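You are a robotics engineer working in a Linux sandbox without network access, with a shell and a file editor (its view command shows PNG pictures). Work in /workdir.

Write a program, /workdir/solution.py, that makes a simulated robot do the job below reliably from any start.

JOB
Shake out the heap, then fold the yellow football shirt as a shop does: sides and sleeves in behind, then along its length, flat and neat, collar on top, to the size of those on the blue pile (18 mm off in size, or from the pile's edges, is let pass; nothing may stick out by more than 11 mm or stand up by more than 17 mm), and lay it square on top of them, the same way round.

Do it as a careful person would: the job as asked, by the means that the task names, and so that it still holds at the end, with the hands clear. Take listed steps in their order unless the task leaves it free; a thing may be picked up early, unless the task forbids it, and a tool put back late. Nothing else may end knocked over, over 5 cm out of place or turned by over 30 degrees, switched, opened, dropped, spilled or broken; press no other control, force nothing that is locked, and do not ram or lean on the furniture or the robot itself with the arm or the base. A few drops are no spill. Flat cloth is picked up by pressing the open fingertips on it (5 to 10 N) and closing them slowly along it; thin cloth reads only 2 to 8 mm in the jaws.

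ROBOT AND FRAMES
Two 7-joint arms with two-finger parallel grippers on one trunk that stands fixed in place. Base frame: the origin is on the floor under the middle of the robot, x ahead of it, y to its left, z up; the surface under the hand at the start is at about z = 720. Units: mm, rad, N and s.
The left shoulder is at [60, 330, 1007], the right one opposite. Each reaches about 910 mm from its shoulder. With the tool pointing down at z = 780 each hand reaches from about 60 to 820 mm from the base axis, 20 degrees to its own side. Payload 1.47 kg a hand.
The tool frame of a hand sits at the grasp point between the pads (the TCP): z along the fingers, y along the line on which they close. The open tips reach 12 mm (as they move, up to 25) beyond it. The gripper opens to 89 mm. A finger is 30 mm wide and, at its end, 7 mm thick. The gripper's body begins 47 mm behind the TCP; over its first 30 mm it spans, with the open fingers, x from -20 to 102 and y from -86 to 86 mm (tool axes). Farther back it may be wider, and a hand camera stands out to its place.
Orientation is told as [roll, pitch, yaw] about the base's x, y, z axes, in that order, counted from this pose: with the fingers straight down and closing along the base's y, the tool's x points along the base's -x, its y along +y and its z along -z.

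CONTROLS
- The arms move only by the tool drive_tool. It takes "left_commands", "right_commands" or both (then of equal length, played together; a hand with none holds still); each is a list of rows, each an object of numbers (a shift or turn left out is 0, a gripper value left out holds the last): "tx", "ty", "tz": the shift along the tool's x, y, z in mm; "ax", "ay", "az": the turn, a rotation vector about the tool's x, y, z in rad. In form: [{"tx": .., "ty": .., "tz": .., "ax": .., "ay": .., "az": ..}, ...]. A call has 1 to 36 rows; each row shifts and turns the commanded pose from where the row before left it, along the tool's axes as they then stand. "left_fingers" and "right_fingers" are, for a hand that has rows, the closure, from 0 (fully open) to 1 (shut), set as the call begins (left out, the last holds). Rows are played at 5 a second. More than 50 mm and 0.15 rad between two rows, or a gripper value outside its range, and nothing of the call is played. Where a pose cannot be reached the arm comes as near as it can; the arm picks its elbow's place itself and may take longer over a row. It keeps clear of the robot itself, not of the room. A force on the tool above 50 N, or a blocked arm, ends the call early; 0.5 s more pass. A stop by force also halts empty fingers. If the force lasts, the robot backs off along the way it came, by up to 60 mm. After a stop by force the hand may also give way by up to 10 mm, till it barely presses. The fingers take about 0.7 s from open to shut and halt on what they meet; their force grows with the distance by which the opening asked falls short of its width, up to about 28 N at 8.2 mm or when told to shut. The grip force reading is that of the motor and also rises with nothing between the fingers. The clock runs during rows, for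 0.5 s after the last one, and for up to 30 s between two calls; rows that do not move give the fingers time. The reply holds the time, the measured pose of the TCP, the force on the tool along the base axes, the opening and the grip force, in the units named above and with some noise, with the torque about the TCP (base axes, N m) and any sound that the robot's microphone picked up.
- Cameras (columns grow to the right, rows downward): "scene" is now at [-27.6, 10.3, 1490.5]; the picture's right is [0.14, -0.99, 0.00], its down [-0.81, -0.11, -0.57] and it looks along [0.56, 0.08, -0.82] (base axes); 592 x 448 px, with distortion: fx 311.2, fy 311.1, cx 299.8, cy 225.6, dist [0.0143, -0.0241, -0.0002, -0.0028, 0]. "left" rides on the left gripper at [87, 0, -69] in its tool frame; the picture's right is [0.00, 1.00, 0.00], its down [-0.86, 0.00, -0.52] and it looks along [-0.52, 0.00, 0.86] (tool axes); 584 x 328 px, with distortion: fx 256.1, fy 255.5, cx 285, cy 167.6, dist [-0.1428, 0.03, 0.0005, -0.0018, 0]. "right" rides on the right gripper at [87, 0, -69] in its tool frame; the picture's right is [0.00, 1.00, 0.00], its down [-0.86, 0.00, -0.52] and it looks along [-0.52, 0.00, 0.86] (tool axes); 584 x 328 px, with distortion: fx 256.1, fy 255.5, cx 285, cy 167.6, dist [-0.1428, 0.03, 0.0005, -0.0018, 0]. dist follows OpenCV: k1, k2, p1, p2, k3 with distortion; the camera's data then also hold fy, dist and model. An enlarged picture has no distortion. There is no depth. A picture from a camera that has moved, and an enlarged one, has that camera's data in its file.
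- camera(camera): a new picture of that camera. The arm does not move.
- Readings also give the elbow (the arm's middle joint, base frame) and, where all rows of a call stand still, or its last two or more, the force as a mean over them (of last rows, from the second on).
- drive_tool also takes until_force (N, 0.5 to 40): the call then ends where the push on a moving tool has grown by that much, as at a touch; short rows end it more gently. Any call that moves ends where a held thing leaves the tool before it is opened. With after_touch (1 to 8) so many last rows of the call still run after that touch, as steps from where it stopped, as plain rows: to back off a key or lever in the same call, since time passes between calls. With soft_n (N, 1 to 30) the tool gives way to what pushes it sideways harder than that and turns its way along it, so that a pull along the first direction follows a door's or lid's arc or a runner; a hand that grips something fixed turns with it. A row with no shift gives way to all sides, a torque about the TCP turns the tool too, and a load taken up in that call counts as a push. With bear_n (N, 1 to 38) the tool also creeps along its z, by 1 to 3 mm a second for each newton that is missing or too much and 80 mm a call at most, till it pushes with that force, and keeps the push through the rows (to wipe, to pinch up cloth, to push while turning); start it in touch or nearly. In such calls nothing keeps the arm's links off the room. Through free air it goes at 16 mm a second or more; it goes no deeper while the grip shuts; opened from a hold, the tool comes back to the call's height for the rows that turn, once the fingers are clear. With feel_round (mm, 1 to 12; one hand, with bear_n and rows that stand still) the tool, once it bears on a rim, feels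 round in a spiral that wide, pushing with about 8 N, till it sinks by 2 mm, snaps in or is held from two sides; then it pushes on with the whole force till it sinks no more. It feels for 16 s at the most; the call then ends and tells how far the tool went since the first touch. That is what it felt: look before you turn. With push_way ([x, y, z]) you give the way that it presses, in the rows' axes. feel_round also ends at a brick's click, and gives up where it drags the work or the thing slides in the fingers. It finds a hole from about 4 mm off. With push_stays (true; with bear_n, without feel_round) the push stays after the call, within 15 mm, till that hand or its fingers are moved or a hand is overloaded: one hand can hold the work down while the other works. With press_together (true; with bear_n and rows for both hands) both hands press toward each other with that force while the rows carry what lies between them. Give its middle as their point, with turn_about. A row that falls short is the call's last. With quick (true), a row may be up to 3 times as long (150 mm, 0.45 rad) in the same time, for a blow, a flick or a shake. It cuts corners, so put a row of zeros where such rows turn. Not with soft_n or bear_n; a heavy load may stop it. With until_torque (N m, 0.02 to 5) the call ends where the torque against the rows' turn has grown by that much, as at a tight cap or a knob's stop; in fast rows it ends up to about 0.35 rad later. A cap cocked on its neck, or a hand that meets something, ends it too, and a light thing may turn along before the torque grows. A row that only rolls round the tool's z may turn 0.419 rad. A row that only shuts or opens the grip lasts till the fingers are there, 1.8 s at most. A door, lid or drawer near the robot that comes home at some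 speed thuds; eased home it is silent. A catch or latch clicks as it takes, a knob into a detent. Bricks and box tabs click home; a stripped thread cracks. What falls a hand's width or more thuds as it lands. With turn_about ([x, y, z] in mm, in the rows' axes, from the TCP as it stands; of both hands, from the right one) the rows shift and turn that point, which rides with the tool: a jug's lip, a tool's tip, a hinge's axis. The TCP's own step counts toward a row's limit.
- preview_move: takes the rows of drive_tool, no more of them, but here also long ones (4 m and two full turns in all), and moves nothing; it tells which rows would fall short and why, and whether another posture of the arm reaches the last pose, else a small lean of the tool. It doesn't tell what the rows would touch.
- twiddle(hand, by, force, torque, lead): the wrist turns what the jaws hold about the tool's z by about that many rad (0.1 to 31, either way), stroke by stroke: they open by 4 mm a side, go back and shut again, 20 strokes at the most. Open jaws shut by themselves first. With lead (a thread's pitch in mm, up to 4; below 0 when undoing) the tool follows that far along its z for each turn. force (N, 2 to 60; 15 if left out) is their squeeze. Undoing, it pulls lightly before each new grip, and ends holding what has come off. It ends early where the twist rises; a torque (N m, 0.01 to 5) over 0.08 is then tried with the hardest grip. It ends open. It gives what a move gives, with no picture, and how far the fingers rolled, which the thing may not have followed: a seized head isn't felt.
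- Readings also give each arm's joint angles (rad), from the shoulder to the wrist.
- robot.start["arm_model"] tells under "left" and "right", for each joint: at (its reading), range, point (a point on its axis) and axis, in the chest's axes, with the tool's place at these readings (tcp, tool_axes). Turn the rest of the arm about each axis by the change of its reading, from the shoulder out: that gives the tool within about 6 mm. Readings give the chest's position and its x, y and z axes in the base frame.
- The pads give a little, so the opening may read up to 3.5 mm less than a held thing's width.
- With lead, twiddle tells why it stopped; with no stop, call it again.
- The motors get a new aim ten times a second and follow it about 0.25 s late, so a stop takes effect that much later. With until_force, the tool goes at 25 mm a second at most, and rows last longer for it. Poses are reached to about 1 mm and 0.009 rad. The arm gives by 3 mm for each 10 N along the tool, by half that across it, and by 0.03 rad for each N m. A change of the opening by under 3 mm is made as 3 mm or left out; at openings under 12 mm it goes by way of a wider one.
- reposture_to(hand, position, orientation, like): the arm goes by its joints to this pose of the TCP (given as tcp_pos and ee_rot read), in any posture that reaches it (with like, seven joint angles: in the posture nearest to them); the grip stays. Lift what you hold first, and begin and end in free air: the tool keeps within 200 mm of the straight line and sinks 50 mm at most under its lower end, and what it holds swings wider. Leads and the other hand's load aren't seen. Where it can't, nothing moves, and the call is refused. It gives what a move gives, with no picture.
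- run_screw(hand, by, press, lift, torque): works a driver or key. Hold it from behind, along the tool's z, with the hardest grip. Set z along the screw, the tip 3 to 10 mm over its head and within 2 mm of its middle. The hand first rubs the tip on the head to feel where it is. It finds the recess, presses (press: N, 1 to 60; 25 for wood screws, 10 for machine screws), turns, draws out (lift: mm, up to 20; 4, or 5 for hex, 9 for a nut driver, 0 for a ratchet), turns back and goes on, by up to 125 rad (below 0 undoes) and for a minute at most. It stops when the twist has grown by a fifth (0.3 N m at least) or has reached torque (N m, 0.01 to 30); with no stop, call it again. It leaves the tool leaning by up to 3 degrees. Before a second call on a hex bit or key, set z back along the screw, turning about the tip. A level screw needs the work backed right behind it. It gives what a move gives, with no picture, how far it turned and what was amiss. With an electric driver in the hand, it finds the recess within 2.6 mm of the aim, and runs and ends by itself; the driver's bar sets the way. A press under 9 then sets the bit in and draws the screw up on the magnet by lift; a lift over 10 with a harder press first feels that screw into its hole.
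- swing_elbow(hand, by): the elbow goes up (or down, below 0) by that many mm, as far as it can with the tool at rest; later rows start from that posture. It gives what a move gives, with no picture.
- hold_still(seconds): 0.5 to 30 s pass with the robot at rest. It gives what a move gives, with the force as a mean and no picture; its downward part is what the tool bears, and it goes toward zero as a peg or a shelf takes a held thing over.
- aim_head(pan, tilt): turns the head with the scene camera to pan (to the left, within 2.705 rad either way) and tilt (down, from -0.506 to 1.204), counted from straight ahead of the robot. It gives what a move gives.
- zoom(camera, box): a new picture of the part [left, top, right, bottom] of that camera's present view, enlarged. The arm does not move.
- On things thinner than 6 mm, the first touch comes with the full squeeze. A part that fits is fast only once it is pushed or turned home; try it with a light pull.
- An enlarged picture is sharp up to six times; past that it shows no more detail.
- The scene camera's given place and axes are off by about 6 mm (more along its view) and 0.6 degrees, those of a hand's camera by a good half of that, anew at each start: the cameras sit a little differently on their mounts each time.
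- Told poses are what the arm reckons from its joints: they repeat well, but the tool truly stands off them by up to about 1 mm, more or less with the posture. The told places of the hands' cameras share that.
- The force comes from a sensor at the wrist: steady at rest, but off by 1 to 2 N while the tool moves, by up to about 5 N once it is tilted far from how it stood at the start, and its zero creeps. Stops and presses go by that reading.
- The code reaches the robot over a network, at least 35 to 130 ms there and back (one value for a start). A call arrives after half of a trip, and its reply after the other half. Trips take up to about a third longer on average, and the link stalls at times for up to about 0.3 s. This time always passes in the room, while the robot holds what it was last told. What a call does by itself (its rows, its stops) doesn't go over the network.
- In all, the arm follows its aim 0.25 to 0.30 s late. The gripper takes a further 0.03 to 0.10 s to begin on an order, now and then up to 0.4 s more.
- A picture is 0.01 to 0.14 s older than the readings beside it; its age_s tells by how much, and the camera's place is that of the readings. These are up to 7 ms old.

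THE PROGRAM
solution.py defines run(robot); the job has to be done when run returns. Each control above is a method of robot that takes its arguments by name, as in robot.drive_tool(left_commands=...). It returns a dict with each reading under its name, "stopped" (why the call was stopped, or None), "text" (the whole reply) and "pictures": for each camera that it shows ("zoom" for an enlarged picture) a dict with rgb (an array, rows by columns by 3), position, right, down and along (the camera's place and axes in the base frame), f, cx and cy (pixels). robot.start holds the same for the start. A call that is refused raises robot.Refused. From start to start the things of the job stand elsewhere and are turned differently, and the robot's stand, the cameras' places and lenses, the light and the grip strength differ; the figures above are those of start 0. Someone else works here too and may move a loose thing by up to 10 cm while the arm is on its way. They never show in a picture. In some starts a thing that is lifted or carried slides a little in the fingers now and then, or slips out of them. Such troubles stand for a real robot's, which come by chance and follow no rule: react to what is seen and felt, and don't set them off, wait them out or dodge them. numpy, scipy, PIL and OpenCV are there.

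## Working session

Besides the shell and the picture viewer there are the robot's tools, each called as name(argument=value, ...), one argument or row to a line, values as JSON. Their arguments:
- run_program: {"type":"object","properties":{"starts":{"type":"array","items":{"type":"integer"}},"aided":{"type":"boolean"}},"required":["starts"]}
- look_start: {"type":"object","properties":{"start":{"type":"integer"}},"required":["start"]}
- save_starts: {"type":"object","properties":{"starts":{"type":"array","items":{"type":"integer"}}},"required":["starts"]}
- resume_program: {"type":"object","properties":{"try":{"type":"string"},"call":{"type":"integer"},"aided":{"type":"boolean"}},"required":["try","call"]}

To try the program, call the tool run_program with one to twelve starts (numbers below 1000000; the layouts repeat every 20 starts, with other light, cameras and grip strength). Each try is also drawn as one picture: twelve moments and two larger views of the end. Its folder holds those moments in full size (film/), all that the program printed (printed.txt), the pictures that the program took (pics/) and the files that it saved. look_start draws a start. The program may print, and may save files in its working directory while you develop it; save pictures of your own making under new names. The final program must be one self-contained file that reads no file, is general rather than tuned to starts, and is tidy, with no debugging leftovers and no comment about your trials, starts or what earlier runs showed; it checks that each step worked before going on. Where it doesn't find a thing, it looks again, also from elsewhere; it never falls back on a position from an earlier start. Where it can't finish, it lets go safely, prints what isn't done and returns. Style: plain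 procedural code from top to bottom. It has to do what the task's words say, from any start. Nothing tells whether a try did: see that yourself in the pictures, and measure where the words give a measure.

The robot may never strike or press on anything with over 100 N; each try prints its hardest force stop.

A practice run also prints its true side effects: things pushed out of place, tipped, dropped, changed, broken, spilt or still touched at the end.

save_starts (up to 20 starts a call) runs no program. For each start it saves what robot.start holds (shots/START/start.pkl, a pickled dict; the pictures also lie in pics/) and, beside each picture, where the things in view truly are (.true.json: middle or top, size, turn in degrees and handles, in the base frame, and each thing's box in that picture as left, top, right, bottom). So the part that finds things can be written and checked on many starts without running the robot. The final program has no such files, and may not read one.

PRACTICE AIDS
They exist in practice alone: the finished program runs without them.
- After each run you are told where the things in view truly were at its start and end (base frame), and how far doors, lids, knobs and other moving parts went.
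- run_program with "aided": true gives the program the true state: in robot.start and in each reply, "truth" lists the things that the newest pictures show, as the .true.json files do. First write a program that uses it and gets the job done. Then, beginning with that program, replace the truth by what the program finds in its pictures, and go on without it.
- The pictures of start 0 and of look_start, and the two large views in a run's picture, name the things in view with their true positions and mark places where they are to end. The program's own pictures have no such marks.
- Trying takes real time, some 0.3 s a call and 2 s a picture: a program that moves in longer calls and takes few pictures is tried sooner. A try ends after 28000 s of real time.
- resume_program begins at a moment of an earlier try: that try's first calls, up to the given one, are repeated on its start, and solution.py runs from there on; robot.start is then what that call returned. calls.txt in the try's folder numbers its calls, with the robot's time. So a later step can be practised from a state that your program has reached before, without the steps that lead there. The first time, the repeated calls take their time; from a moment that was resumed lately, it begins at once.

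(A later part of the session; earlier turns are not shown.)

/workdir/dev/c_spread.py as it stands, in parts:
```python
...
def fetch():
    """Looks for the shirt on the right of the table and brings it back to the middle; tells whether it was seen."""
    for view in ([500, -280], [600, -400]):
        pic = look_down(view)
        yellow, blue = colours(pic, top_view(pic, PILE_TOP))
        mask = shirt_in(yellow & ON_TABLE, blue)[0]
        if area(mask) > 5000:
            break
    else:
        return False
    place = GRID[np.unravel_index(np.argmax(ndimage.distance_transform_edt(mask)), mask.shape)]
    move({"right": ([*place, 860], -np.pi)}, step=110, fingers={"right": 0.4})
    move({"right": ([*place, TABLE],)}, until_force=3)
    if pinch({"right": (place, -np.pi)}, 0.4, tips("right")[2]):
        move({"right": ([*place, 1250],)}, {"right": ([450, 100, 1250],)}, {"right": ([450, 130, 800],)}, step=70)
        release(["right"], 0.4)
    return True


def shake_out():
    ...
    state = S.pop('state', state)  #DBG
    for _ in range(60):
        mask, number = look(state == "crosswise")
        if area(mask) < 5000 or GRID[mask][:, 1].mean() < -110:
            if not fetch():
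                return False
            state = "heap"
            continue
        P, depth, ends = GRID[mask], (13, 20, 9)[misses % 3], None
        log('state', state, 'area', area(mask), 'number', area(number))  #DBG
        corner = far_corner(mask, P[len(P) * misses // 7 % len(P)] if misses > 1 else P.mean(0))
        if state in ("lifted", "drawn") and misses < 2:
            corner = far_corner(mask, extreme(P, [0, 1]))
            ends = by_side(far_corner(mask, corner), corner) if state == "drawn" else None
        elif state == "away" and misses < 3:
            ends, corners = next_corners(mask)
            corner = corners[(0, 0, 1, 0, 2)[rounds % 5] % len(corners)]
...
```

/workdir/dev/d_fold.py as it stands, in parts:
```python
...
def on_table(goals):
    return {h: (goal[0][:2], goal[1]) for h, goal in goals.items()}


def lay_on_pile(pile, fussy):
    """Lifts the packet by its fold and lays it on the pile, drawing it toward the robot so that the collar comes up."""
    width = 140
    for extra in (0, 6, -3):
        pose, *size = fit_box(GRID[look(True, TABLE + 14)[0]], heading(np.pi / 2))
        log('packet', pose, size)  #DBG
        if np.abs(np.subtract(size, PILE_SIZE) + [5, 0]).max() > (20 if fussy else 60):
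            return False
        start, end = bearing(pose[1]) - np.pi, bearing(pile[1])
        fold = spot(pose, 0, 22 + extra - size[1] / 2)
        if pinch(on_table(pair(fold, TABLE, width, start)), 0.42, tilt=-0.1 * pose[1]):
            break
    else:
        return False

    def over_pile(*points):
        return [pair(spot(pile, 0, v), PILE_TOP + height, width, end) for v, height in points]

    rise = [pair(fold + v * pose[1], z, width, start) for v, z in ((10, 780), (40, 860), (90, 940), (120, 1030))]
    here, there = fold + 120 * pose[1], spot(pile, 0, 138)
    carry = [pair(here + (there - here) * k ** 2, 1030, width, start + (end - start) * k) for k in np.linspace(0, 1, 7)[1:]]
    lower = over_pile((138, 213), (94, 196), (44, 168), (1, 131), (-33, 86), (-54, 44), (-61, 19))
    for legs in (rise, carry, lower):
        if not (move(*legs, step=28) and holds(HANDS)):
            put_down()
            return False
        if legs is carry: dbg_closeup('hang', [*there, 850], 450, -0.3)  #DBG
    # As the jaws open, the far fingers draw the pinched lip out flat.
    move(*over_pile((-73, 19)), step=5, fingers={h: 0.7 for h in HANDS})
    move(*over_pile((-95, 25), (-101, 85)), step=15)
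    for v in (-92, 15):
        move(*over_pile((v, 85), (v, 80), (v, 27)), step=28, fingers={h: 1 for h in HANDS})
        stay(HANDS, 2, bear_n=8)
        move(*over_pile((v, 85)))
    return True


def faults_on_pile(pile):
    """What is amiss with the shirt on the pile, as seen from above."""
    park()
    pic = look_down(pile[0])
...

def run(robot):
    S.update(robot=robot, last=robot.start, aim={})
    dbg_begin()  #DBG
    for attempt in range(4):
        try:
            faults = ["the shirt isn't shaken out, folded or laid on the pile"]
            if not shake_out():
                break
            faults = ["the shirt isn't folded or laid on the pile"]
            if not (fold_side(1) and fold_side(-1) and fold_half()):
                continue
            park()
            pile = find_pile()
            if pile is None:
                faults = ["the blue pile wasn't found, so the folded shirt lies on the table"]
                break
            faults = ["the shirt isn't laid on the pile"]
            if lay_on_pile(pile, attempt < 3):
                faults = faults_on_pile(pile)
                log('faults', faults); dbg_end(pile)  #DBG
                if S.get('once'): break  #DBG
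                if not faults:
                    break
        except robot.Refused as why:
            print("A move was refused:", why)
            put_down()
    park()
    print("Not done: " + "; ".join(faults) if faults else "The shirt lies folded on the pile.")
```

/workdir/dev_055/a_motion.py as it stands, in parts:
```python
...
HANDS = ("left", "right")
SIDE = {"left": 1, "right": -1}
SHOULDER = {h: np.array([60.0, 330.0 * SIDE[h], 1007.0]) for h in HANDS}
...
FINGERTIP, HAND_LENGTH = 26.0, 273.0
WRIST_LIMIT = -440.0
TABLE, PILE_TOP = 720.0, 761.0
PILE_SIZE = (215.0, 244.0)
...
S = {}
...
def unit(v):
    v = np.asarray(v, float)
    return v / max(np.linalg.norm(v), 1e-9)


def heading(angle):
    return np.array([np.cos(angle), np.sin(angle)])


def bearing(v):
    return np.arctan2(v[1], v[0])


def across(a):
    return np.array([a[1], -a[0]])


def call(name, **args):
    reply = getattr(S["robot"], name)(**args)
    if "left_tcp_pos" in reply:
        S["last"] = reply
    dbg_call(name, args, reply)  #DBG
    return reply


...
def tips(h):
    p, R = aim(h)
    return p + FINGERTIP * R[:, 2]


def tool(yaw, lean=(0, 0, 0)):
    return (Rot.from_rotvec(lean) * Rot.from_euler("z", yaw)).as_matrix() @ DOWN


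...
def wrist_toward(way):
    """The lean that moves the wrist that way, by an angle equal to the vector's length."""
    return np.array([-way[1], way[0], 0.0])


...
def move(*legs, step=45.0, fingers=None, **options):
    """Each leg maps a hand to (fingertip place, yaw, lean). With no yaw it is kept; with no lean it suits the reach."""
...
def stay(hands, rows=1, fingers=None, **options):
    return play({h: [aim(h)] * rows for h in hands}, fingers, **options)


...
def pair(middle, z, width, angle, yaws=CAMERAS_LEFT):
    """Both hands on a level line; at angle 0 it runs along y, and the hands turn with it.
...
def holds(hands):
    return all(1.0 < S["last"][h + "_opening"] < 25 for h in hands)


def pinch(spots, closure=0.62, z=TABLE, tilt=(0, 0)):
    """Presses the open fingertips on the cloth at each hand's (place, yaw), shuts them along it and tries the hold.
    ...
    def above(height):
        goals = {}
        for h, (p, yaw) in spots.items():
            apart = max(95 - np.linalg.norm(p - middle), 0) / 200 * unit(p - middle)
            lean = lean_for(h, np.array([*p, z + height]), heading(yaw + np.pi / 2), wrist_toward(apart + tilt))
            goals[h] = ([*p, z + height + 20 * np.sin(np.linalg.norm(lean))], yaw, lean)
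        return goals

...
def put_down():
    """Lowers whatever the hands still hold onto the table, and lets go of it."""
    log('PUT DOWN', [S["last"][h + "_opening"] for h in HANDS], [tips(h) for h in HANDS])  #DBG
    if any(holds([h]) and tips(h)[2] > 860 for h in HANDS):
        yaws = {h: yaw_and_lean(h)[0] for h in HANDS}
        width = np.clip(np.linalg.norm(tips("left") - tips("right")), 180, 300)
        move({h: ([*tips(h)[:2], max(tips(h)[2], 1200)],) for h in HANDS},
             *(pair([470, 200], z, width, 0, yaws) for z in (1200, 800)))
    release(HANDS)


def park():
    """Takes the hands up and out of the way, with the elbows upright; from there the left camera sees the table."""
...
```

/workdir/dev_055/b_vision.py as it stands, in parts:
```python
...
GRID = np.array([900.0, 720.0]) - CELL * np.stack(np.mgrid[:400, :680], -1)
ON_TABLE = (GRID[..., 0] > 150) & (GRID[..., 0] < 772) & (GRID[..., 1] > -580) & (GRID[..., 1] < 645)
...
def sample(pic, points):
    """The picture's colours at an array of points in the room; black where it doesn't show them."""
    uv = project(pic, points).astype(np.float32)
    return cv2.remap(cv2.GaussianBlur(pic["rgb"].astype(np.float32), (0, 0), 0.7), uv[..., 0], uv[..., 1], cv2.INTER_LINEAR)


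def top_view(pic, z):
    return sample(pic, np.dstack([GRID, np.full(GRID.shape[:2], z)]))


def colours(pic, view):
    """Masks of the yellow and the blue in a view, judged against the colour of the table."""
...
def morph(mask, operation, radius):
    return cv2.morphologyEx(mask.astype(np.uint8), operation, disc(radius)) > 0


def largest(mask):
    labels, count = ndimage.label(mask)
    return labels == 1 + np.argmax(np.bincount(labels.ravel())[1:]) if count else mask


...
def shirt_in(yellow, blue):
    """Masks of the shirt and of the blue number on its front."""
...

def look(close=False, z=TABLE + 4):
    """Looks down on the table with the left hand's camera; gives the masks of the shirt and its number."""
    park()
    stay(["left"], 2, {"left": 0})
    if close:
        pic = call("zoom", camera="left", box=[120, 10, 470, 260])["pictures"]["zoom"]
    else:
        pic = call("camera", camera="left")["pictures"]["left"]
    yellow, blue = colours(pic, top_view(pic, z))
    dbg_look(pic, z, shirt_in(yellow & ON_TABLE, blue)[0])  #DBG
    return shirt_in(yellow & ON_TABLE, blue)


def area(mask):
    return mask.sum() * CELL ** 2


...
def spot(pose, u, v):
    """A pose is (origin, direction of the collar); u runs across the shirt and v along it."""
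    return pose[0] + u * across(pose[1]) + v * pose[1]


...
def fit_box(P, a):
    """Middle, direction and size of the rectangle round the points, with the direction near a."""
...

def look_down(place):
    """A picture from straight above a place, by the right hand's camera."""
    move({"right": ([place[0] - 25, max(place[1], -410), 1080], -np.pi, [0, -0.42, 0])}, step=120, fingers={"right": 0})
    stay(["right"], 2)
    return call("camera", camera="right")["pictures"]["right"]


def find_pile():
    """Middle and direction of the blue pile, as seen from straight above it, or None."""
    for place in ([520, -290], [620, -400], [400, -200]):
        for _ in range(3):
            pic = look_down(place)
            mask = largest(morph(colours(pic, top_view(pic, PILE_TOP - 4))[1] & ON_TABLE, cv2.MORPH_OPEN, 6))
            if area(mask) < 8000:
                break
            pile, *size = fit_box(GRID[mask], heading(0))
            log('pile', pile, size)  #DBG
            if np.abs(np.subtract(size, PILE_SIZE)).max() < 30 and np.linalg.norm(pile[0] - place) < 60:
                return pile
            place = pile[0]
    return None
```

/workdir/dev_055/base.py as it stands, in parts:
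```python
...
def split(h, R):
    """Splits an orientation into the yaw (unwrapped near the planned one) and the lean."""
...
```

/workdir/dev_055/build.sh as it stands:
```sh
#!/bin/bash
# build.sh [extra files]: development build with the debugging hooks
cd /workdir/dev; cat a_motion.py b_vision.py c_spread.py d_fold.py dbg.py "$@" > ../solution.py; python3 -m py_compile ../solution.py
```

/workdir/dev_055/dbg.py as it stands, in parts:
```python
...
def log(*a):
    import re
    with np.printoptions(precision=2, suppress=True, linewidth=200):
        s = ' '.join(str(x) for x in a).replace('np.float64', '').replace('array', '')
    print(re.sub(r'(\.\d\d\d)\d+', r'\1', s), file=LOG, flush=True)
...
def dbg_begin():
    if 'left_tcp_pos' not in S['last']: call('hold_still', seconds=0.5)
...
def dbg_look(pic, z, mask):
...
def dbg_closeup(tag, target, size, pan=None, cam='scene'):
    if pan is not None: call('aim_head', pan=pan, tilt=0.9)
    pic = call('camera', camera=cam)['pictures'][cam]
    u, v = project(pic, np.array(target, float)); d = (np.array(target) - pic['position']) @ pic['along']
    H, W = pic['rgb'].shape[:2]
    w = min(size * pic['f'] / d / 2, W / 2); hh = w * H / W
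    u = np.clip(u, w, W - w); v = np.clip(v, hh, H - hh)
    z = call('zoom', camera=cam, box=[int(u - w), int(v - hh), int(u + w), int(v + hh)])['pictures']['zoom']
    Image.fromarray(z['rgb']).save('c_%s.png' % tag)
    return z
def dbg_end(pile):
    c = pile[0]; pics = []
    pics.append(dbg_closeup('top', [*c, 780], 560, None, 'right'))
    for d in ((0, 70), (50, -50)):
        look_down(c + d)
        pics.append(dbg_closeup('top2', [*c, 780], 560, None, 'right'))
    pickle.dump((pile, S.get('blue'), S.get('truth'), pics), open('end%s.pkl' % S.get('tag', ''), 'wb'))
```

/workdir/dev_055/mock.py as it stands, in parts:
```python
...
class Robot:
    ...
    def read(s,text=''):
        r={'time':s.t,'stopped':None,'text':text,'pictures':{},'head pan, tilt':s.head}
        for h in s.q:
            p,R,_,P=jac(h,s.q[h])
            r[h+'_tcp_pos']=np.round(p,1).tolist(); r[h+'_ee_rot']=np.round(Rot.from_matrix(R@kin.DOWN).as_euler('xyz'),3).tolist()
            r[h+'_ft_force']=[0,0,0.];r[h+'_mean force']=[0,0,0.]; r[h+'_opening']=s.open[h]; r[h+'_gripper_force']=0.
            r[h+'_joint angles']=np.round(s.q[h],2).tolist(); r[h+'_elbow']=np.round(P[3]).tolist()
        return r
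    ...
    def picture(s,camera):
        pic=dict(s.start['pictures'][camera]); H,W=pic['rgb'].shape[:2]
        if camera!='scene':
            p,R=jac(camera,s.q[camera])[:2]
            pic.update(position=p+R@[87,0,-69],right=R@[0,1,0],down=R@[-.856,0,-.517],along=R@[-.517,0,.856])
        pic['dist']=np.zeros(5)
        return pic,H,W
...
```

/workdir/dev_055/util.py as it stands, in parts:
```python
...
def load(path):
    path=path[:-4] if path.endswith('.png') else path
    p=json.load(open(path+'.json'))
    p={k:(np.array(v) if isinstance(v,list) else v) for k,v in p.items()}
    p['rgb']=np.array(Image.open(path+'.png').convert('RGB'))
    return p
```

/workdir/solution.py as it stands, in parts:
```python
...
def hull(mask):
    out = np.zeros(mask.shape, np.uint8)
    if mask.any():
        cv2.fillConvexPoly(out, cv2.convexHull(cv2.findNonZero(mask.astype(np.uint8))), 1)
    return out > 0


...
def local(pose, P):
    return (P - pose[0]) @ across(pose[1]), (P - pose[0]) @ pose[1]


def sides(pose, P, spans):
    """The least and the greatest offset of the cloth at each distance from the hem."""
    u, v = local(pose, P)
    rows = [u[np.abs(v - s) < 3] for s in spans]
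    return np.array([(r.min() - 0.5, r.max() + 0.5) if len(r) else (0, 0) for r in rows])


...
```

```bash
cd /workdir/runs; for d in 056*; do echo -n "$d: "; grep -E '^(fold |strip|packet|on pile)|truth' $d/log.txt | awk '/truth/{t=$NF; next} {printf "%s %s | ", $1, t}'; echo; done; grep -B8 -A4 "STOP stopped in row 1 (left" 056_start78/log.txt | cut -c1-260; cd ../dev; cat > strips2.py <<'E'
import sys,glob,re
from PIL import Image, ImageDraw
fs=[]
for d in sorted(glob.glob('/workdir/runs/'+sys.argv[1]+'*')):
    L=open(d+'/log.txt').read().split('\n')
    for i,l in enumerate(L):
        if l.startswith('strip'):
            k=int([x for x in L[:i] if x.startswith('look')][-1].split()[1]); fs.append(d+'/m%02d.png'%k); break
W=Image.new('RGB',(3*650,((len(fs)+2)//3)*330))
for i,f in enumerate(fs):
    im=Image.open(f).crop((660-470,820-630,660+70,820-356)).resize((650,330),Image.LANCZOS)
    ImageDraw.Draw(im).text((3,3),f,fill=(255,0,0)); W.paste(im,((i%3)*650,(i//3)*330))
W.save('/tmp/s.png')
E
python3 strips2.py 056
```

```text
056_start60: fold 736.0 | fold 734.0 | fold 751.0 | strip 753.0 | packet 756.0 | on 791.0 | 
056_start61: fold 743.0 | fold 743.0 | fold 762.0 | strip 762.0 | packet 761.0 | on 796.0 | 
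056_start63: fold 739.0 | fold 753.0 | strip 766.0 | packet 758.0 | on 797.0 | 
056_start65: fold 739.0 | fold 760.0 | strip 761.0 | packet 760.0 | on 800.0 | 
056_start66: fold 737.0 | fold 740.0 | strip 762.0 | packet 758.0 | on 796.0 | 
056_start67: fold 737.0 | fold 742.0 | strip 766.0 | packet 757.0 | on 794.0 | 
056_start69: fold 747.0 | fold 747.0 | strip 752.0 | packet 762.0 | 
056_start70: fold 742.0 | fold 754.0 | strip 756.0 | packet 771.0 | on 796.0 | 
056_start73: fold 740.0 | fold 752.0 | strip 758.0 | packet 763.0 | on 802.0 | 
056_start74: fold 747.0 | fold 752.0 | strip 759.0 | packet 758.0 | on 796.0 | 
056_start78: fold 743.0 | fold 751.0 | strip 754.0 | packet 762.0 | on 797.0 | 
056_start79: fold 746.0 | fold 755.0 | fold 755.0 | strip 776.0 | packet 768.0 | on 801.0 | 
        r [613.8, 4.0, 755.7] [0.004, 0.003, -0.92] F [-0.1, 0.0, 0.1] o 34.0 q [0.445, 0.862, 0.131, 1.396, -0.124, 0.888, -1.611] e [287.9, -212.9, 1158.0]
  #78 t=136.8 r=702 drive_tool {'left_commands': 4, 'right_commands': 4, 'bear_n': 6} 
        l [229.4, 190.0, 750.9] [-0.009, 0.202, -1.391] F [0.3, 0.0, 0.7] o 33.6 q [-0.131, -0.3, 1.059, 2.972, 0.342, 0.531, 2.323] e [4.1, 277.1, 1294.0]
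        r [615.4, 4.8, 747.1] [0.005, 0.003, -0.92] F [-0.9, -0.7, 5.2] o 34.4 q [0.447, 0.883, 0.131, 1.388, -0.127, 0.874, -1.611] e [291.0, -211.9, 1153.0]
  #79 t=138.5 r=718 drive_tool {'left_fingers': 1.0, 'right_fingers': 1.0, 'left_commands': 2, 'right_commands': 2, 'bear_n': 6} 
        l [229.8, 190.5, 749.6] [-0.007, 0.204, -1.391] F [-0.3, 0.8, 6.2] o 2.8 q [-0.145, -0.29, 1.07, 2.974, 0.332, 0.52, 2.33] e [8.0, 276.0, 1295.0]
        r [615.4, 4.7, 747.1] [0.009, 0.004, -0.92] F [-1.0, -0.4, 7.1] o 2.8 q [0.445, 0.88, 0.133, 1.395, -0.127, 0.867, -1.611] e [291.0, -212.0, 1154.0]
shut [2.8, 2.8] [([228.68, 195.65, 724.14]), ([615.52,   4.92, 721.1 ])] [([0.2 , 0.04, 0.  ]), ([-0.,  0.,  0.])]
  #80 t=139.1 r=724 drive_tool {'left_commands': 1, 'right_commands': 1} STOP stopped in row 1 (left hand): the arm was blocked (arm near the robot's body); the commanded pose is now the measured one
        l [229.8, 190.1, 750.2] [-0.009, 0.204, -1.391] F [0.1, 0.4, 3.1] o 2.8 q [-0.14, -0.295, 1.065, 2.972, 0.335, 0.525, 2.327] e [6.0, 275.9, 1295.1]
        r [615.3, 4.6, 747.9] [0.009, 0.004, -0.92] F [-0.2, -0.1, 1.6] o 2.8 q [0.443, 0.88, 0.133, 1.395, -0.127, 0.869, -1.611] e [290.9, -213.2, 1154.0]
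MISSED [2.8, 2.8]
  #81 t=140.3 r=733 drive_tool {'left_fingers': 0.62, 'right_fingers': 0.62, 'left_commands': 1, 'right_commands': 1} 
```

View /tmp/s.png

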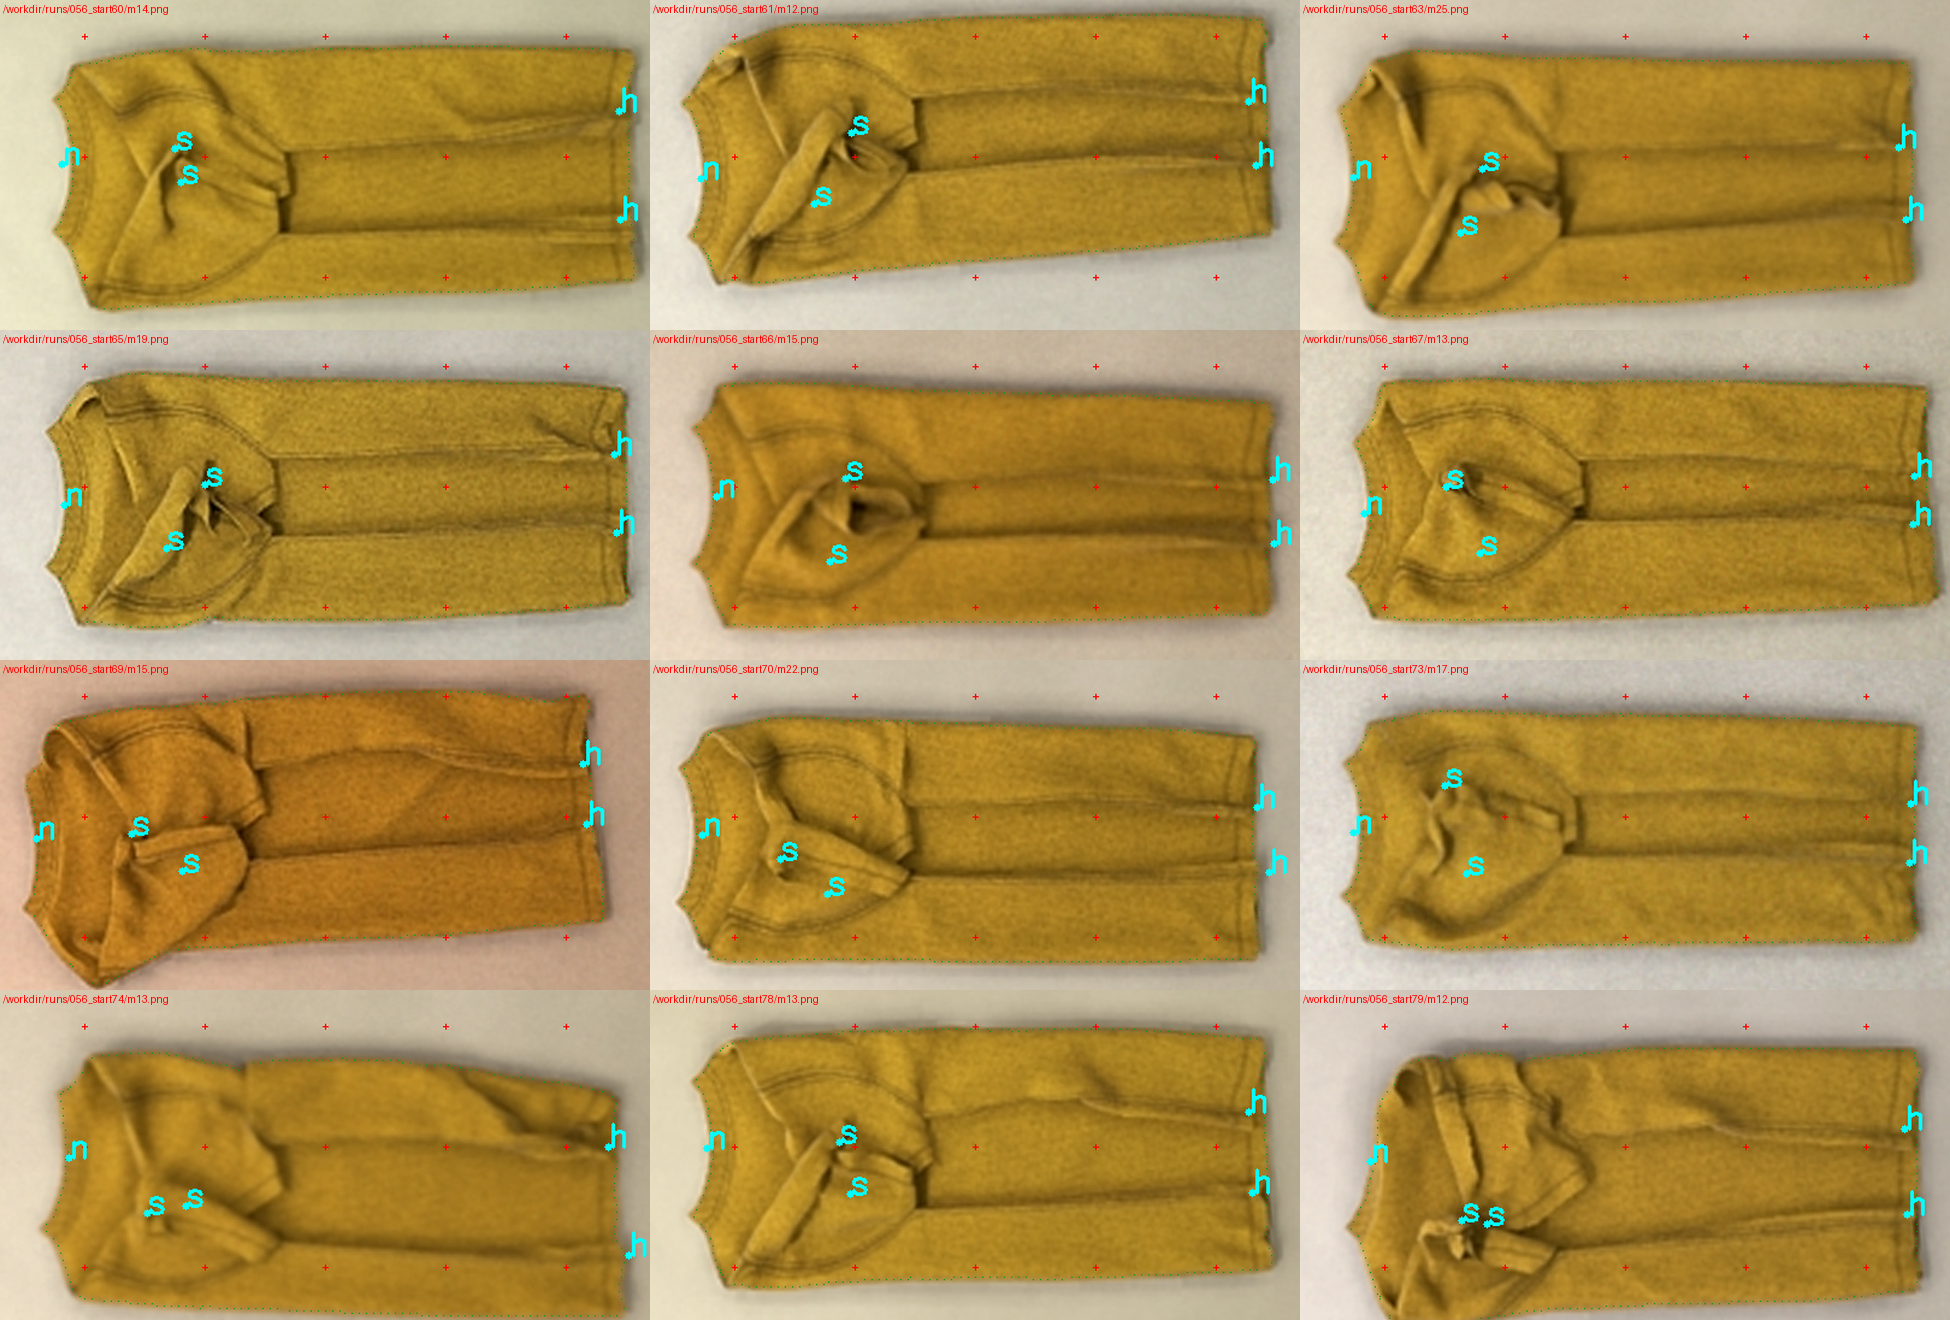

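```bash
cd /workdir; cp -r dev dev_056; cd dev; python3 - <<'E'
s=open('a_motion.py').read()
s=s.replace("""WRIST_LIMIT = -440.0
""","""CAMERA = np.array([87.0, 0.0, -95.0])
FULL_REACH, WRIST_LIMIT = 918.0, -440.0
""")
s=s.replace("""        move({h: ([*tips(h)[:2], max(tips(h)[2], 1200)],) for h in HANDS},
             *(pair([470, 200], z, width, 0, yaws) for z in (1200, 800)))
""","""        over, down = (pair([470, 200], z, width, 0, yaws) for z in (1200, 800))
        move({h: ([*(0.8 * tips(h) + 0.2 * over[h][0])[:2], max(tips(h)[2], 1200)],) for h in HANDS}, over, down)
""")
open('a_motion.py','w').write(s)

s=open('b_vision.py').read()
old=s[s.index('def look(close'):s.index('def area(')]
new='''def picture(h, box=None):
    """A picture by a hand's camera, enlarged if a box is given, with the camera's known error taken out."""
    pic = call("zoom", camera=h, box=box)["pictures"]["zoom"] if box else call("camera", camera=h)["pictures"][h]
    return {**pic, "position": np.subtract(pic["position"], [*S["error"].get(h, (0, 0)), 0])}


def look(close=False, z=TABLE + 4):
    """Looks down on the table with the left hand's camera; gives the masks of the shirt and its number."""
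    park()
    stay(["left"], 2, {"left": 0})
    pic = picture("left", [120, 10, 470, 260] if close else None)
    yellow, blue = colours(pic, top_view(pic, z))
    dbg_look(pic, z, shirt_in(yellow & ON_TABLE, blue)[0])  #DBG
    return shirt_in(yellow & ON_TABLE, blue)


def look_down(h, place, turn=0.0, box=None):
    """A picture from straight above a place."""
    yaw, lean = SIDE[h] * np.pi + turn, wrist_toward(-0.4 * heading(turn))
    camera = [place[0], max(place[1], -410), 1320 if h == "left" else 1200]
    move({h: (camera - tool(yaw, lean) @ CAMERA, yaw, lean)}, step=120, fingers={h: 0})
    stay([h], 2)
    return picture(h, box)


def shirt_mask(pic, z=TABLE):
    yellow, blue = colours(pic, top_view(pic, z))
    return shirt_in(yellow & ON_TABLE, blue)[0]


def pile_mask(pic):
    return largest(morph(colours(pic, top_view(pic, PILE_TOP - 4))[1] & ON_TABLE, cv2.MORPH_OPEN, 6))


def calibrate(h, place, mask_of):
    """Finds by how much a hand's camera misplaces things: that error turns with the camera, while the thing stays."""
    S["error"][h] = (0, 0)
    for _ in range(2):
        turned, straight = (GRID[mask_of(look_down(h, place, turn))] for turn in (-np.pi / 2, 0))
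        if 0.9 * len(turned) < len(straight) < 1.1 * len(turned):
            shift = straight.mean(0) - turned.mean(0)
            log('calibrate', h, (shift + across(shift)) / 2, len(turned), len(straight))  #DBG
            if np.linalg.norm(shift) < 30:
                S["error"][h] = (shift + across(shift)) / 2
                return


'''
s=s.replace(old,new)
old=s[s.index('def look_down(place)'):]
new='''def find_pile():
    """Middle and direction of the blue pile, as seen from straight above it, or None."""
    for place in ([520, -290], [620, -400], [400, -200]):
        for _ in range(4):
            mask = pile_mask(look_down("right", place))
            if area(mask) < 8000:
                break
            pile, *size = fit_box(GRID[mask], heading(0))
            log('pile', pile, size)  #DBG
            if np.abs(np.subtract(size, PILE_SIZE)).max() < 30 and np.linalg.norm(pile[0] - place) < 60:
                if "right" in S["error"]:
                    return pile
                calibrate("right", pile[0], pile_mask)
            place = pile[0]
    return None


def heights(pics, pile):
    """Heights over the inner part of the pile: at the right one, the cloth's grain is the same in all pictures."""
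    places = spot(pile, *np.mgrid[-88:89, -100:91][..., None])
    levels, match = np.arange(PILE_TOP - 6, PILE_TOP + 80, 1.5), []
    for z in levels:
        grains = []
        for pic in pics:
            grain = np.log(sample(pic, np.dstack([places, np.full(places.shape[:2], z)]))[..., :2].sum(-1) + 8)
            grain -= cv2.GaussianBlur(grain, (0, 0), 3)
            grains.append(grain / np.sqrt(cv2.GaussianBlur(grain ** 2, (0, 0), 4) + 1e-6))
        match.append(cv2.GaussianBlur(np.sum(grains, 0) ** 2 - np.square(grains).sum(0), (0, 0), 6))
    return ndimage.median_filter(levels[np.argmax(match, 0)], 9)
'''
s=s.replace(old,new)
open('b_vision.py','w').write(s)

s=open('c_spread.py').read()
s=s.replace("""        pic = look_down(view)
        yellow, blue = colours(pic, top_view(pic, PILE_TOP))
        mask = shirt_in(yellow & ON_TABLE, blue)[0]
""","""        mask = shirt_mask(look_down("right", view), PILE_TOP)
""")
s=s.replace("""        P, depth, ends = GRID[mask]""","""        if "left" not in S["error"]:
            calibrate("left", GRID[mask].mean(0), shirt_mask)
            continue
        P, depth, ends = GRID[mask]""")
open('c_spread.py','w').write(s)

s=open('d_fold.py').read()
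s=s.replace("S.update(robot=robot, last=robot.start, aim={})","S.update(robot=robot, last=robot.start, aim={}, error={})")
open('d_fold.py','w').write(s)
E
cat > hts.py <<'E'
import sys,glob,pickle,time
exec(open('/workdir/dev/a_motion.py').read()); exec(open('/workdir/dev/b_vision.py').read())
for f in sorted(glob.glob('/workdir/runs/0[3-5]*/end*.pkl')):
    try: pile,blue,truth,pics=pickle.load(open(f,'rb'))
    except Exception as e: continue
    out=f[14:]+' true %s'%(truth['top_z'] if truth else '')
    for sel in ((0,1),(1,2),(0,1,2)):
        t=time.time(); H=heights([pics[i] for i in sel],pile); m=np.median(H)
        out+=' | med %.0f p99 %+.0f max %+.0f'%(m,np.percentile(H,99)-m,H.max()-m)
    print(out,round(time.time()-t,1))
E
timeout 400 python3 hts.py
```

```text
037_start0/end.pkl true 798.0 | med 786 p99 +14 max +15 | med 785 p99 +15 max +16 | med 785 p99 +15 max +16 0.9
038_start0/end.pkl true 805.0 | med 792 p99 +10 max +10 | med 791 p99 +12 max +28 | med 791 p99 +12 max +12 0.9
040_start17/end.pkl true 804.0 | med 784 p99 +12 max +16 | med 785 p99 +12 max +18 | med 785 p99 +12 max +18 1.0
040_start5/end.pkl true 818.0 | med 755 p99 +86 max +86 | med 755 p99 +86 max +86 | med 755 p99 +86 max +86 0.9
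042_start0/end.pkl true 810.0 | med 792 p99 +18 max +21 | med 791 p99 +16 max +20 | med 791 p99 +16 max +21 0.8
043_start0/enda.pkl true 799.0 | med 790 p99 +9 max +10 | med 791 p99 +8 max +9 | med 791 p99 +8 max +9 0.8
043_start0/endb.pkl true 796.0 | med 791 p99 +10 max +10 | med 790 p99 +9 max +10 | med 790 p99 +9 max +10 0.9
043_start0/endc.pkl true 797.0 | med 788 p99 +9 max +10 | med 788 p99 +9 max +9 | med 788 p99 +9 max +9 0.9
044_start0/enda.pkl true 802.0 | med 790 p99 +10 max +10 | med 791 p99 +10 max +10 | med 791 p99 +9 max +10 0.8
044_start0/endb.pkl true 797.0 | med 790 p99 +10 max +10 | med 790 p99 +10 max +10 | med 790 p99 +10 max +10 0.9
045_start26/end.pkl true 801.0 | med 790 p99 +14 max +14 | med 791 p99 +12 max +14 | med 791 p99 +12 max +14 0.8
046_start23/end.pkl true 796.0 | med 784 p99 +9 max +9 | med 784 p99 +9 max +9 | med 784 p99 +9 max +9 0.9
046_start24/end.pkl true 794.0 | med 788 p99 +8 max +9 | med 790 p99 +15 max +28 | med 790 p99 +6 max +8 0.9
046_start34/end.pkl true 798.0 | med 784 p99 +9 max +14 | med 782 p99 +10 max +14 | med 784 p99 +9 max +14 0.7
046_start55/end.pkl true 797.0 | med 788 p99 +10 max +34 | med 788 p99 +10 max +51 | med 788 p99 +10 max +33 0.7
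056_start60/end.pkl true 791.0 | med 776 p99 +6 max +8 | med 778 p99 +6 max +8 | med 776 p99 +8 max +9 0.9
056_start61/end.pkl true 796.0 | med 788 p99 +10 max +38 | med 786 p99 +12 max +12 | med 786 p99 +12 max +12 0.7
056_start63/end.pkl true 797.0 | med 785 p99 +8 max +9 | med 785 p99 +8 max +39 | med 784 p99 +8 max +27 0.9
056_start65/end.pkl true 800.0 | med 791 p99 +9 max +9 | med 790 p99 +9 max +9 | med 790 p99 +9 max +9 0.9
056_start66/end.pkl true 796.0 | med 778 p99 +10 max +12 | med 779 p99 +10 max +10 | med 779 p99 +10 max +10 0.8
056_start67/end.pkl true 794.0 | med 780 p99 +9 max +10 | med 779 p99 +9 max +9 | med 779 p99 +9 max +9 1.0
056_start70/end.pkl true 796.0 | med 782 p99 +10 max +58 | med 784 p99 +9 max +9 | med 784 p99 +9 max +9 0.8
056_start73/end.pkl true 802.0 | med 788 p99 +14 max +52 | med 788 p99 +12 max +14 | med 788 p99 +12 max +14 0.9
056_start74/end.pkl true 796.0 | med 791 p99 +10 max +10 | med 791 p99 +12 max +12 | med 791 p99 +10 max +12 0.8
056_start78/end.pkl true 797.0 | med 786 p99 +12 max +18 | med 786 p99 +12 max +12 | med 786 p99 +12 max +14 0.7
056_start79/end.pkl true 801.0 | med 779 p99 +14 max +15 | med 780 p99 +14 max +14 | med 780 p99 +12 max +14 0.7
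```

```bash
cd /workdir/dev; python3 - <<'E'
s=open('a_motion.py').read()
s=s.replace("918.0, -440.0","913.0, -440.0")
open('a_motion.py','w').write(s)
s=open('d_fold.py').read()
old=s[s.index('def lay_on_pile'):s.index('def run(robot)')]
new='''def lay_on_pile(pile, fussy):
    """Lifts the packet by its fold and lays it on the pile, drawing it toward the robot so that the collar comes up.

    On a far pile the left hand has to lie over; it grips farther out and makes up for the push that this gives."""
    stretch = np.linalg.norm(spot(pile, -70, 138) - SHOULDER["left"][:2])
    width, aside = 140 + np.clip(stretch - FULL_REACH, 0, 18), -np.clip((stretch - 820) / 15, 0, 7)
    for extra in (0, 6, -3):
        pose, *size = fit_box(GRID[look(True, TABLE + 14)[0]], heading(np.pi / 2))
        log('packet', pose, size)  #DBG
        if np.abs(np.subtract(size, PILE_SIZE) + [5, 0]).max() > (20 if fussy else 60):
            return False
        start, end = bearing(pose[1]) - np.pi, bearing(pile[1])
        fold = spot(pose, 0, 22 + extra - size[1] / 2)
        if pinch(on_table(pair(fold, TABLE, width, start)), 0.42, tilt=-0.1 * pose[1]):
            break
    else:
        return False

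    def along_pile(v):
        out = spot(pile, aside - width / 2, v) - SHOULDER["left"][:2]
        return spot(pile, aside, v) - unit(out) * max(np.linalg.norm(out) - FULL_REACH, 0)

    def over_pile(*points):
        return [pair(along_pile(v), PILE_TOP + height, width, end) for v, height in points]

    rise = [pair(fold + v * pose[1], z, width, start) for v, z in ((10, 780), (40, 860), (90, 940), (120, 1030))]
    here, there = fold + 120 * pose[1], along_pile(138)
    carry = [pair(here + (there - here) * k ** 2, 1030, width, start + (end - start) * k) for k in np.linspace(0, 1, 7)[1:]]
    lower = over_pile((138, 213), (94, 196), (44, 168), (1, 131), (-33, 86), (-54, 44), (-61, 19))
    for legs in (rise, carry, lower):
        if not (move(*legs, step=28) and holds(HANDS)):
            put_down()
            return False
        if legs is carry: dbg_closeup('hang', [*there, 850], 450, -0.3)  #DBG
    # As the jaws open, the far fingers draw the pinched lip out flat.
    move(*over_pile((-73, 19)), step=5, fingers={h: 0.7 for h in HANDS})
    move(*over_pile((-95, 25), (-101, 85)), step=15)
    for v in (-92, 15):
        move(*over_pile((v, 85), (v, 80), (v, 27)), step=28, fingers={h: 1 for h in HANDS})
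        stay(HANDS, 2, bear_n=8)
        move(*over_pile((v, 85)))
    return True


def faults_on_pile(pile):
    """What is amiss with the shirt on the pile, as seen from above."""
    park()
    pic = look_down("right", pile[0])
    yellow, blue = colours(pic, top_view(pic, PILE_TOP + 14))
    mask = largest(morph(yellow & ON_TABLE, cv2.MORPH_OPEN, 2))
    if area(mask) < 0.5 * np.prod(PILE_SIZE):
        return ["the shirt doesn't lie on the pile"]
    u, v = local(pile, GRID[mask])
    beyond = np.array([u.max(), -u.min(), v.max(), -v.min()]) - np.repeat(PILE_SIZE, 2) / 2
    bulge = np.abs(sides(pile, GRID[mask], range(-90, 70, 10)))
    strays = np.abs(local(pile, GRID[morph(blue & ON_TABLE, cv2.MORPH_OPEN, 4)])).T - np.divide(PILE_SIZE, 2)
    box = [110, 32, 460, 228]
    surface = heights([picture("right", box), look_down("right", pile[0] + [0, 80], box=box)], pile)
    log('on pile', beyond, 'bulge', bulge.max(0) - np.median(bulge, 0), 'strays', strays.max(initial=-99), 'up', np.median(surface), np.percentile(surface, 99) - np.median(surface))  #DBG
    checks = {"its edges aren't those of the pile": np.abs(beyond).max() > 15.5 or strays.max(initial=0) > 25,
              "it isn't of the pile's size": np.abs(beyond[::2] + beyond[1::2]).max() > 16,
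              "a part of it sticks out": (bulge.max(0) - np.median(bulge, 0)).max() > 11,
              "a part of it stands up": np.percentile(surface, 99) - np.median(surface) > 16,
              "its collar isn't on top": area(blue & morph(hull(mask), cv2.MORPH_ERODE, 35)) > 200}
    return [fault for fault, found in checks.items() if found]


'''
s=s.replace(old,new)
open('d_fold.py','w').write(s)
s=open('dbg.py').read()
s=s.replace("""    for d in ((0, 70), (50, -50)):
        look_down(c + d)""","""    for d in ((0, 0), (50, -50)):
        look_down("right", c + d)""")
s=s.replace("""    z = call('zoom', camera=cam, box=[int(u - w), int(v - hh), int(u + w), int(v + hh)])['pictures']['zoom']
""","""    z = picture(cam, [int(u - w), int(v - hh), int(u + w), int(v + hh)])
""")
s=s.replace("""    pickle.dump((pile,""","""    pics = [pics[1], pics[0], pics[2]]
    pickle.dump((pile,""")
open('dbg.py','w').write(s)
E
cat > e57.py <<'E'
def run(robot):
    S.update(robot=robot, last=robot.start, aim={}, error={})
    dbg_begin()
    mask = look()[0]
    calibrate("left", GRID[mask].mean(0), shirt_mask)
    park()
    pile = find_pile()
    b = S['blue']; a = heading((np.radians(b['yaw']) + np.pi) % np.pi - np.pi / 2)
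    log('RESULT', S['error'], 'pile err', pile[0] - b['centre'][:2], np.degrees(bearing(pile[1]) - bearing(a)))
    park()
E
./build.sh e57.py; cat > mockcal.py <<'E'
import sys; sys.path.insert(0,'/workdir/dev')
import mock, numpy as np, os, importlib.util
from PIL import Image
t=np.array(Image.open('/workdir/runs/056_start69/v01.png').convert('RGB')); t[t.sum(-1)==0]=150
t[130:250,490:600]=(20,30,110)
os.system('rm -rf /tmp/mock; mkdir -p /tmp/mock'); os.chdir('/tmp/mock')
spec=importlib.util.spec_from_file_location('sol','/workdir/solution.py'); m=importlib.util.module_from_spec(spec); spec.loader.exec_module(m)
r=mock.Robot(0,[t]); m.S['blue']={'yaw':-90,'centre':[0,0,0]}
m.run(r); print('done',r.n,r.t)
E
timeout 100 python3 mockcal.py; grep -v "^      " /tmp/mock/log.txt | cut -c1-150
```

```text
  #1 t=2.0 r=0 reposture_to {'hand': 'right', 'like': [0.3, -0.49, 0, 2.15, 0, 1.47, -1.3], 'position': [(380.0), (-230.0), (1086.0)], 'orientation': 
  #2 t=4.0 r=0 reposture_to {'hand': 'left', 'like': [0.2, -0.2, 0, 1.26, -0.08, 1.72, 0.18], 'position': [(470.084), (270.0), (1330.423)], 'orientati
  #3 t=5.0 r=0 drive_tool {'left_fingers': 0.0, 'left_commands': 2} 
  #4 camera {'camera': 'left'}
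look 1 call 4 t 5.0
  #5 t=7.2 r=1 drive_tool {'left_fingers': 0.0, 'left_commands': 8, 'quick': True} 
  #6 t=8.2 r=1 drive_tool {'left_commands': 2} 
  #7 camera {'camera': 'left'}
  #8 t=10.4 r=1 drive_tool {'left_fingers': 0.0, 'left_commands': 8, 'quick': True} 
  #9 t=11.4 r=1 drive_tool {'left_commands': 2} 
  #10 camera {'camera': 'left'}
calibrate left [ 0.04 -0.02] 7586 7584
  #11 t=13.4 r=1 reposture_to {'hand': 'left', 'like': [0.2, -0.2, 0, 1.26, -0.08, 1.72, 0.18], 'position': [(470.084), (270.0), (1330.423)], 'orienta
  #12 t=15.4 r=1 reposture_to {'hand': 'right', 'like': [0.3, -0.49, 0, 2.15, 0, 1.47, -1.3], 'position': [(380.0), (-230.0), (1086.0)], 'orientation'
  #13 t=17.4 r=1 drive_tool {'right_fingers': 0.0, 'right_commands': 7, 'quick': True} 
  #14 t=18.4 r=1 drive_tool {'right_commands': 2} 
  #15 camera {'camera': 'right'}
pile (([ 562., -389.]), ([1., 0.])) [(255.0), (305.0)]
  #16 t=19.2 r=1 drive_tool {'right_fingers': 0.0, 'right_commands': 1, 'quick': True} 
  #17 t=20.2 r=1 drive_tool {'right_commands': 2} 
  #18 camera {'camera': 'right'}
pile (([ 564., -396.]), ([1., 0.])) [(257.0), (305.0)]
  #19 t=21.0 r=1 drive_tool {'right_fingers': 0.0, 'right_commands': 1, 'quick': True} 
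  #20 t=22.0 r=1 drive_tool {'right_commands': 2} 
  #21 camera {'camera': 'right'}
pile (([ 564., -396.]), ([1., 0.])) [(257.0), (305.0)]
  #22 t=22.8 r=1 drive_tool {'right_fingers': 0.0, 'right_commands': 1, 'quick': True} 
  #23 t=23.8 r=1 drive_tool {'right_commands': 2} 
  #24 camera {'camera': 'right'}
pile (([ 564., -396.]), ([1., 0.])) [(257.0), (305.0)]
  #25 t=24.6 r=1 drive_tool {'right_fingers': 0.0, 'right_commands': 1, 'quick': True} 
  #26 t=25.6 r=1 drive_tool {'right_commands': 2} 
  #27 camera {'camera': 'right'}
pile (([ 568., -396.]), ([1., 0.])) [(257.0), (305.0)]
  #28 t=26.4 r=2 drive_tool {'right_fingers': 0.0, 'right_commands': 1, 'quick': True} 
  #29 t=27.4 r=2 drive_tool {'right_commands': 2} 
  #30 camera {'camera': 'right'}
pile (([ 564., -396.]), ([1., 0.])) [(257.0), (305.0)]
  #31 t=28.2 r=2 drive_tool {'right_fingers': 0.0, 'right_commands': 1, 'quick': True} 
  #32 t=29.2 r=2 drive_tool {'right_commands': 2} 
  #33 camera {'camera': 'right'}
pile (([ 564., -396.]), ([1., 0.])) [(257.0), (305.0)]
  #34 t=30.0 r=2 drive_tool {'right_fingers': 0.0, 'right_commands': 1, 'quick': True} 
  #35 t=31.0 r=2 drive_tool {'right_commands': 2} 
  #36 camera {'camera': 'right'}
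pile (([ 564., -396.]), ([1., 0.])) [(257.0), (305.0)]
  #37 t=32.2 r=2 drive_tool {'right_fingers': 0.0, 'right_commands': 3, 'quick': True} 
  #38 t=33.2 r=2 drive_tool {'right_commands': 2} 
  #39 camera {'camera': 'right'}
pile (([ 504., -382.]), ([1., 0.])) [(257.0), (209.0)]
  #40 t=34.2 r=2 drive_tool {'right_fingers': 0.0, 'right_commands': 2, 'quick': True} 
  #41 t=35.2 r=2 drive_tool {'right_commands': 2} 
  #42 camera {'camera': 'right'}
pile (([ 560., -395.]), ([1., 0.])) [(255.0), (305.0)]
  #43 t=36.0 r=2 drive_tool {'right_fingers': 0.0, 'right_commands': 1, 'quick': True} 
  #44 t=37.0 r=2 drive_tool {'right_commands': 2} 
  #45 camera {'camera': 'right'}
pile (([ 564., -396.]), ([1., 0.])) [(257.0), (305.0)]
  #46 t=37.8 r=2 drive_tool {'right_fingers': 0.0, 'right_commands': 1, 'quick': True} 
  #47 t=38.8 r=2 drive_tool {'right_commands': 2} 
  #48 camera {'camera': 'right'}
pile (([ 564., -396.]), ([1., 0.])) [(257.0), (305.0)]Traceback (most recent call last):
  File "/workdir/dev/mockcal.py", line 9, in <module>
    m.run(r); print('done',r.n,r.t)
    ~~~~~^^^
  File "/workdir/solution.py", line 956, in run
    log('RESULT', S['error'], 'pile err', pile[0] - b['centre'][:2], np.degrees(bearing(pile[1]) - bearing(a)))
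                                          ~~~~^^^
TypeError: 'NoneType' object is not subscriptable
```

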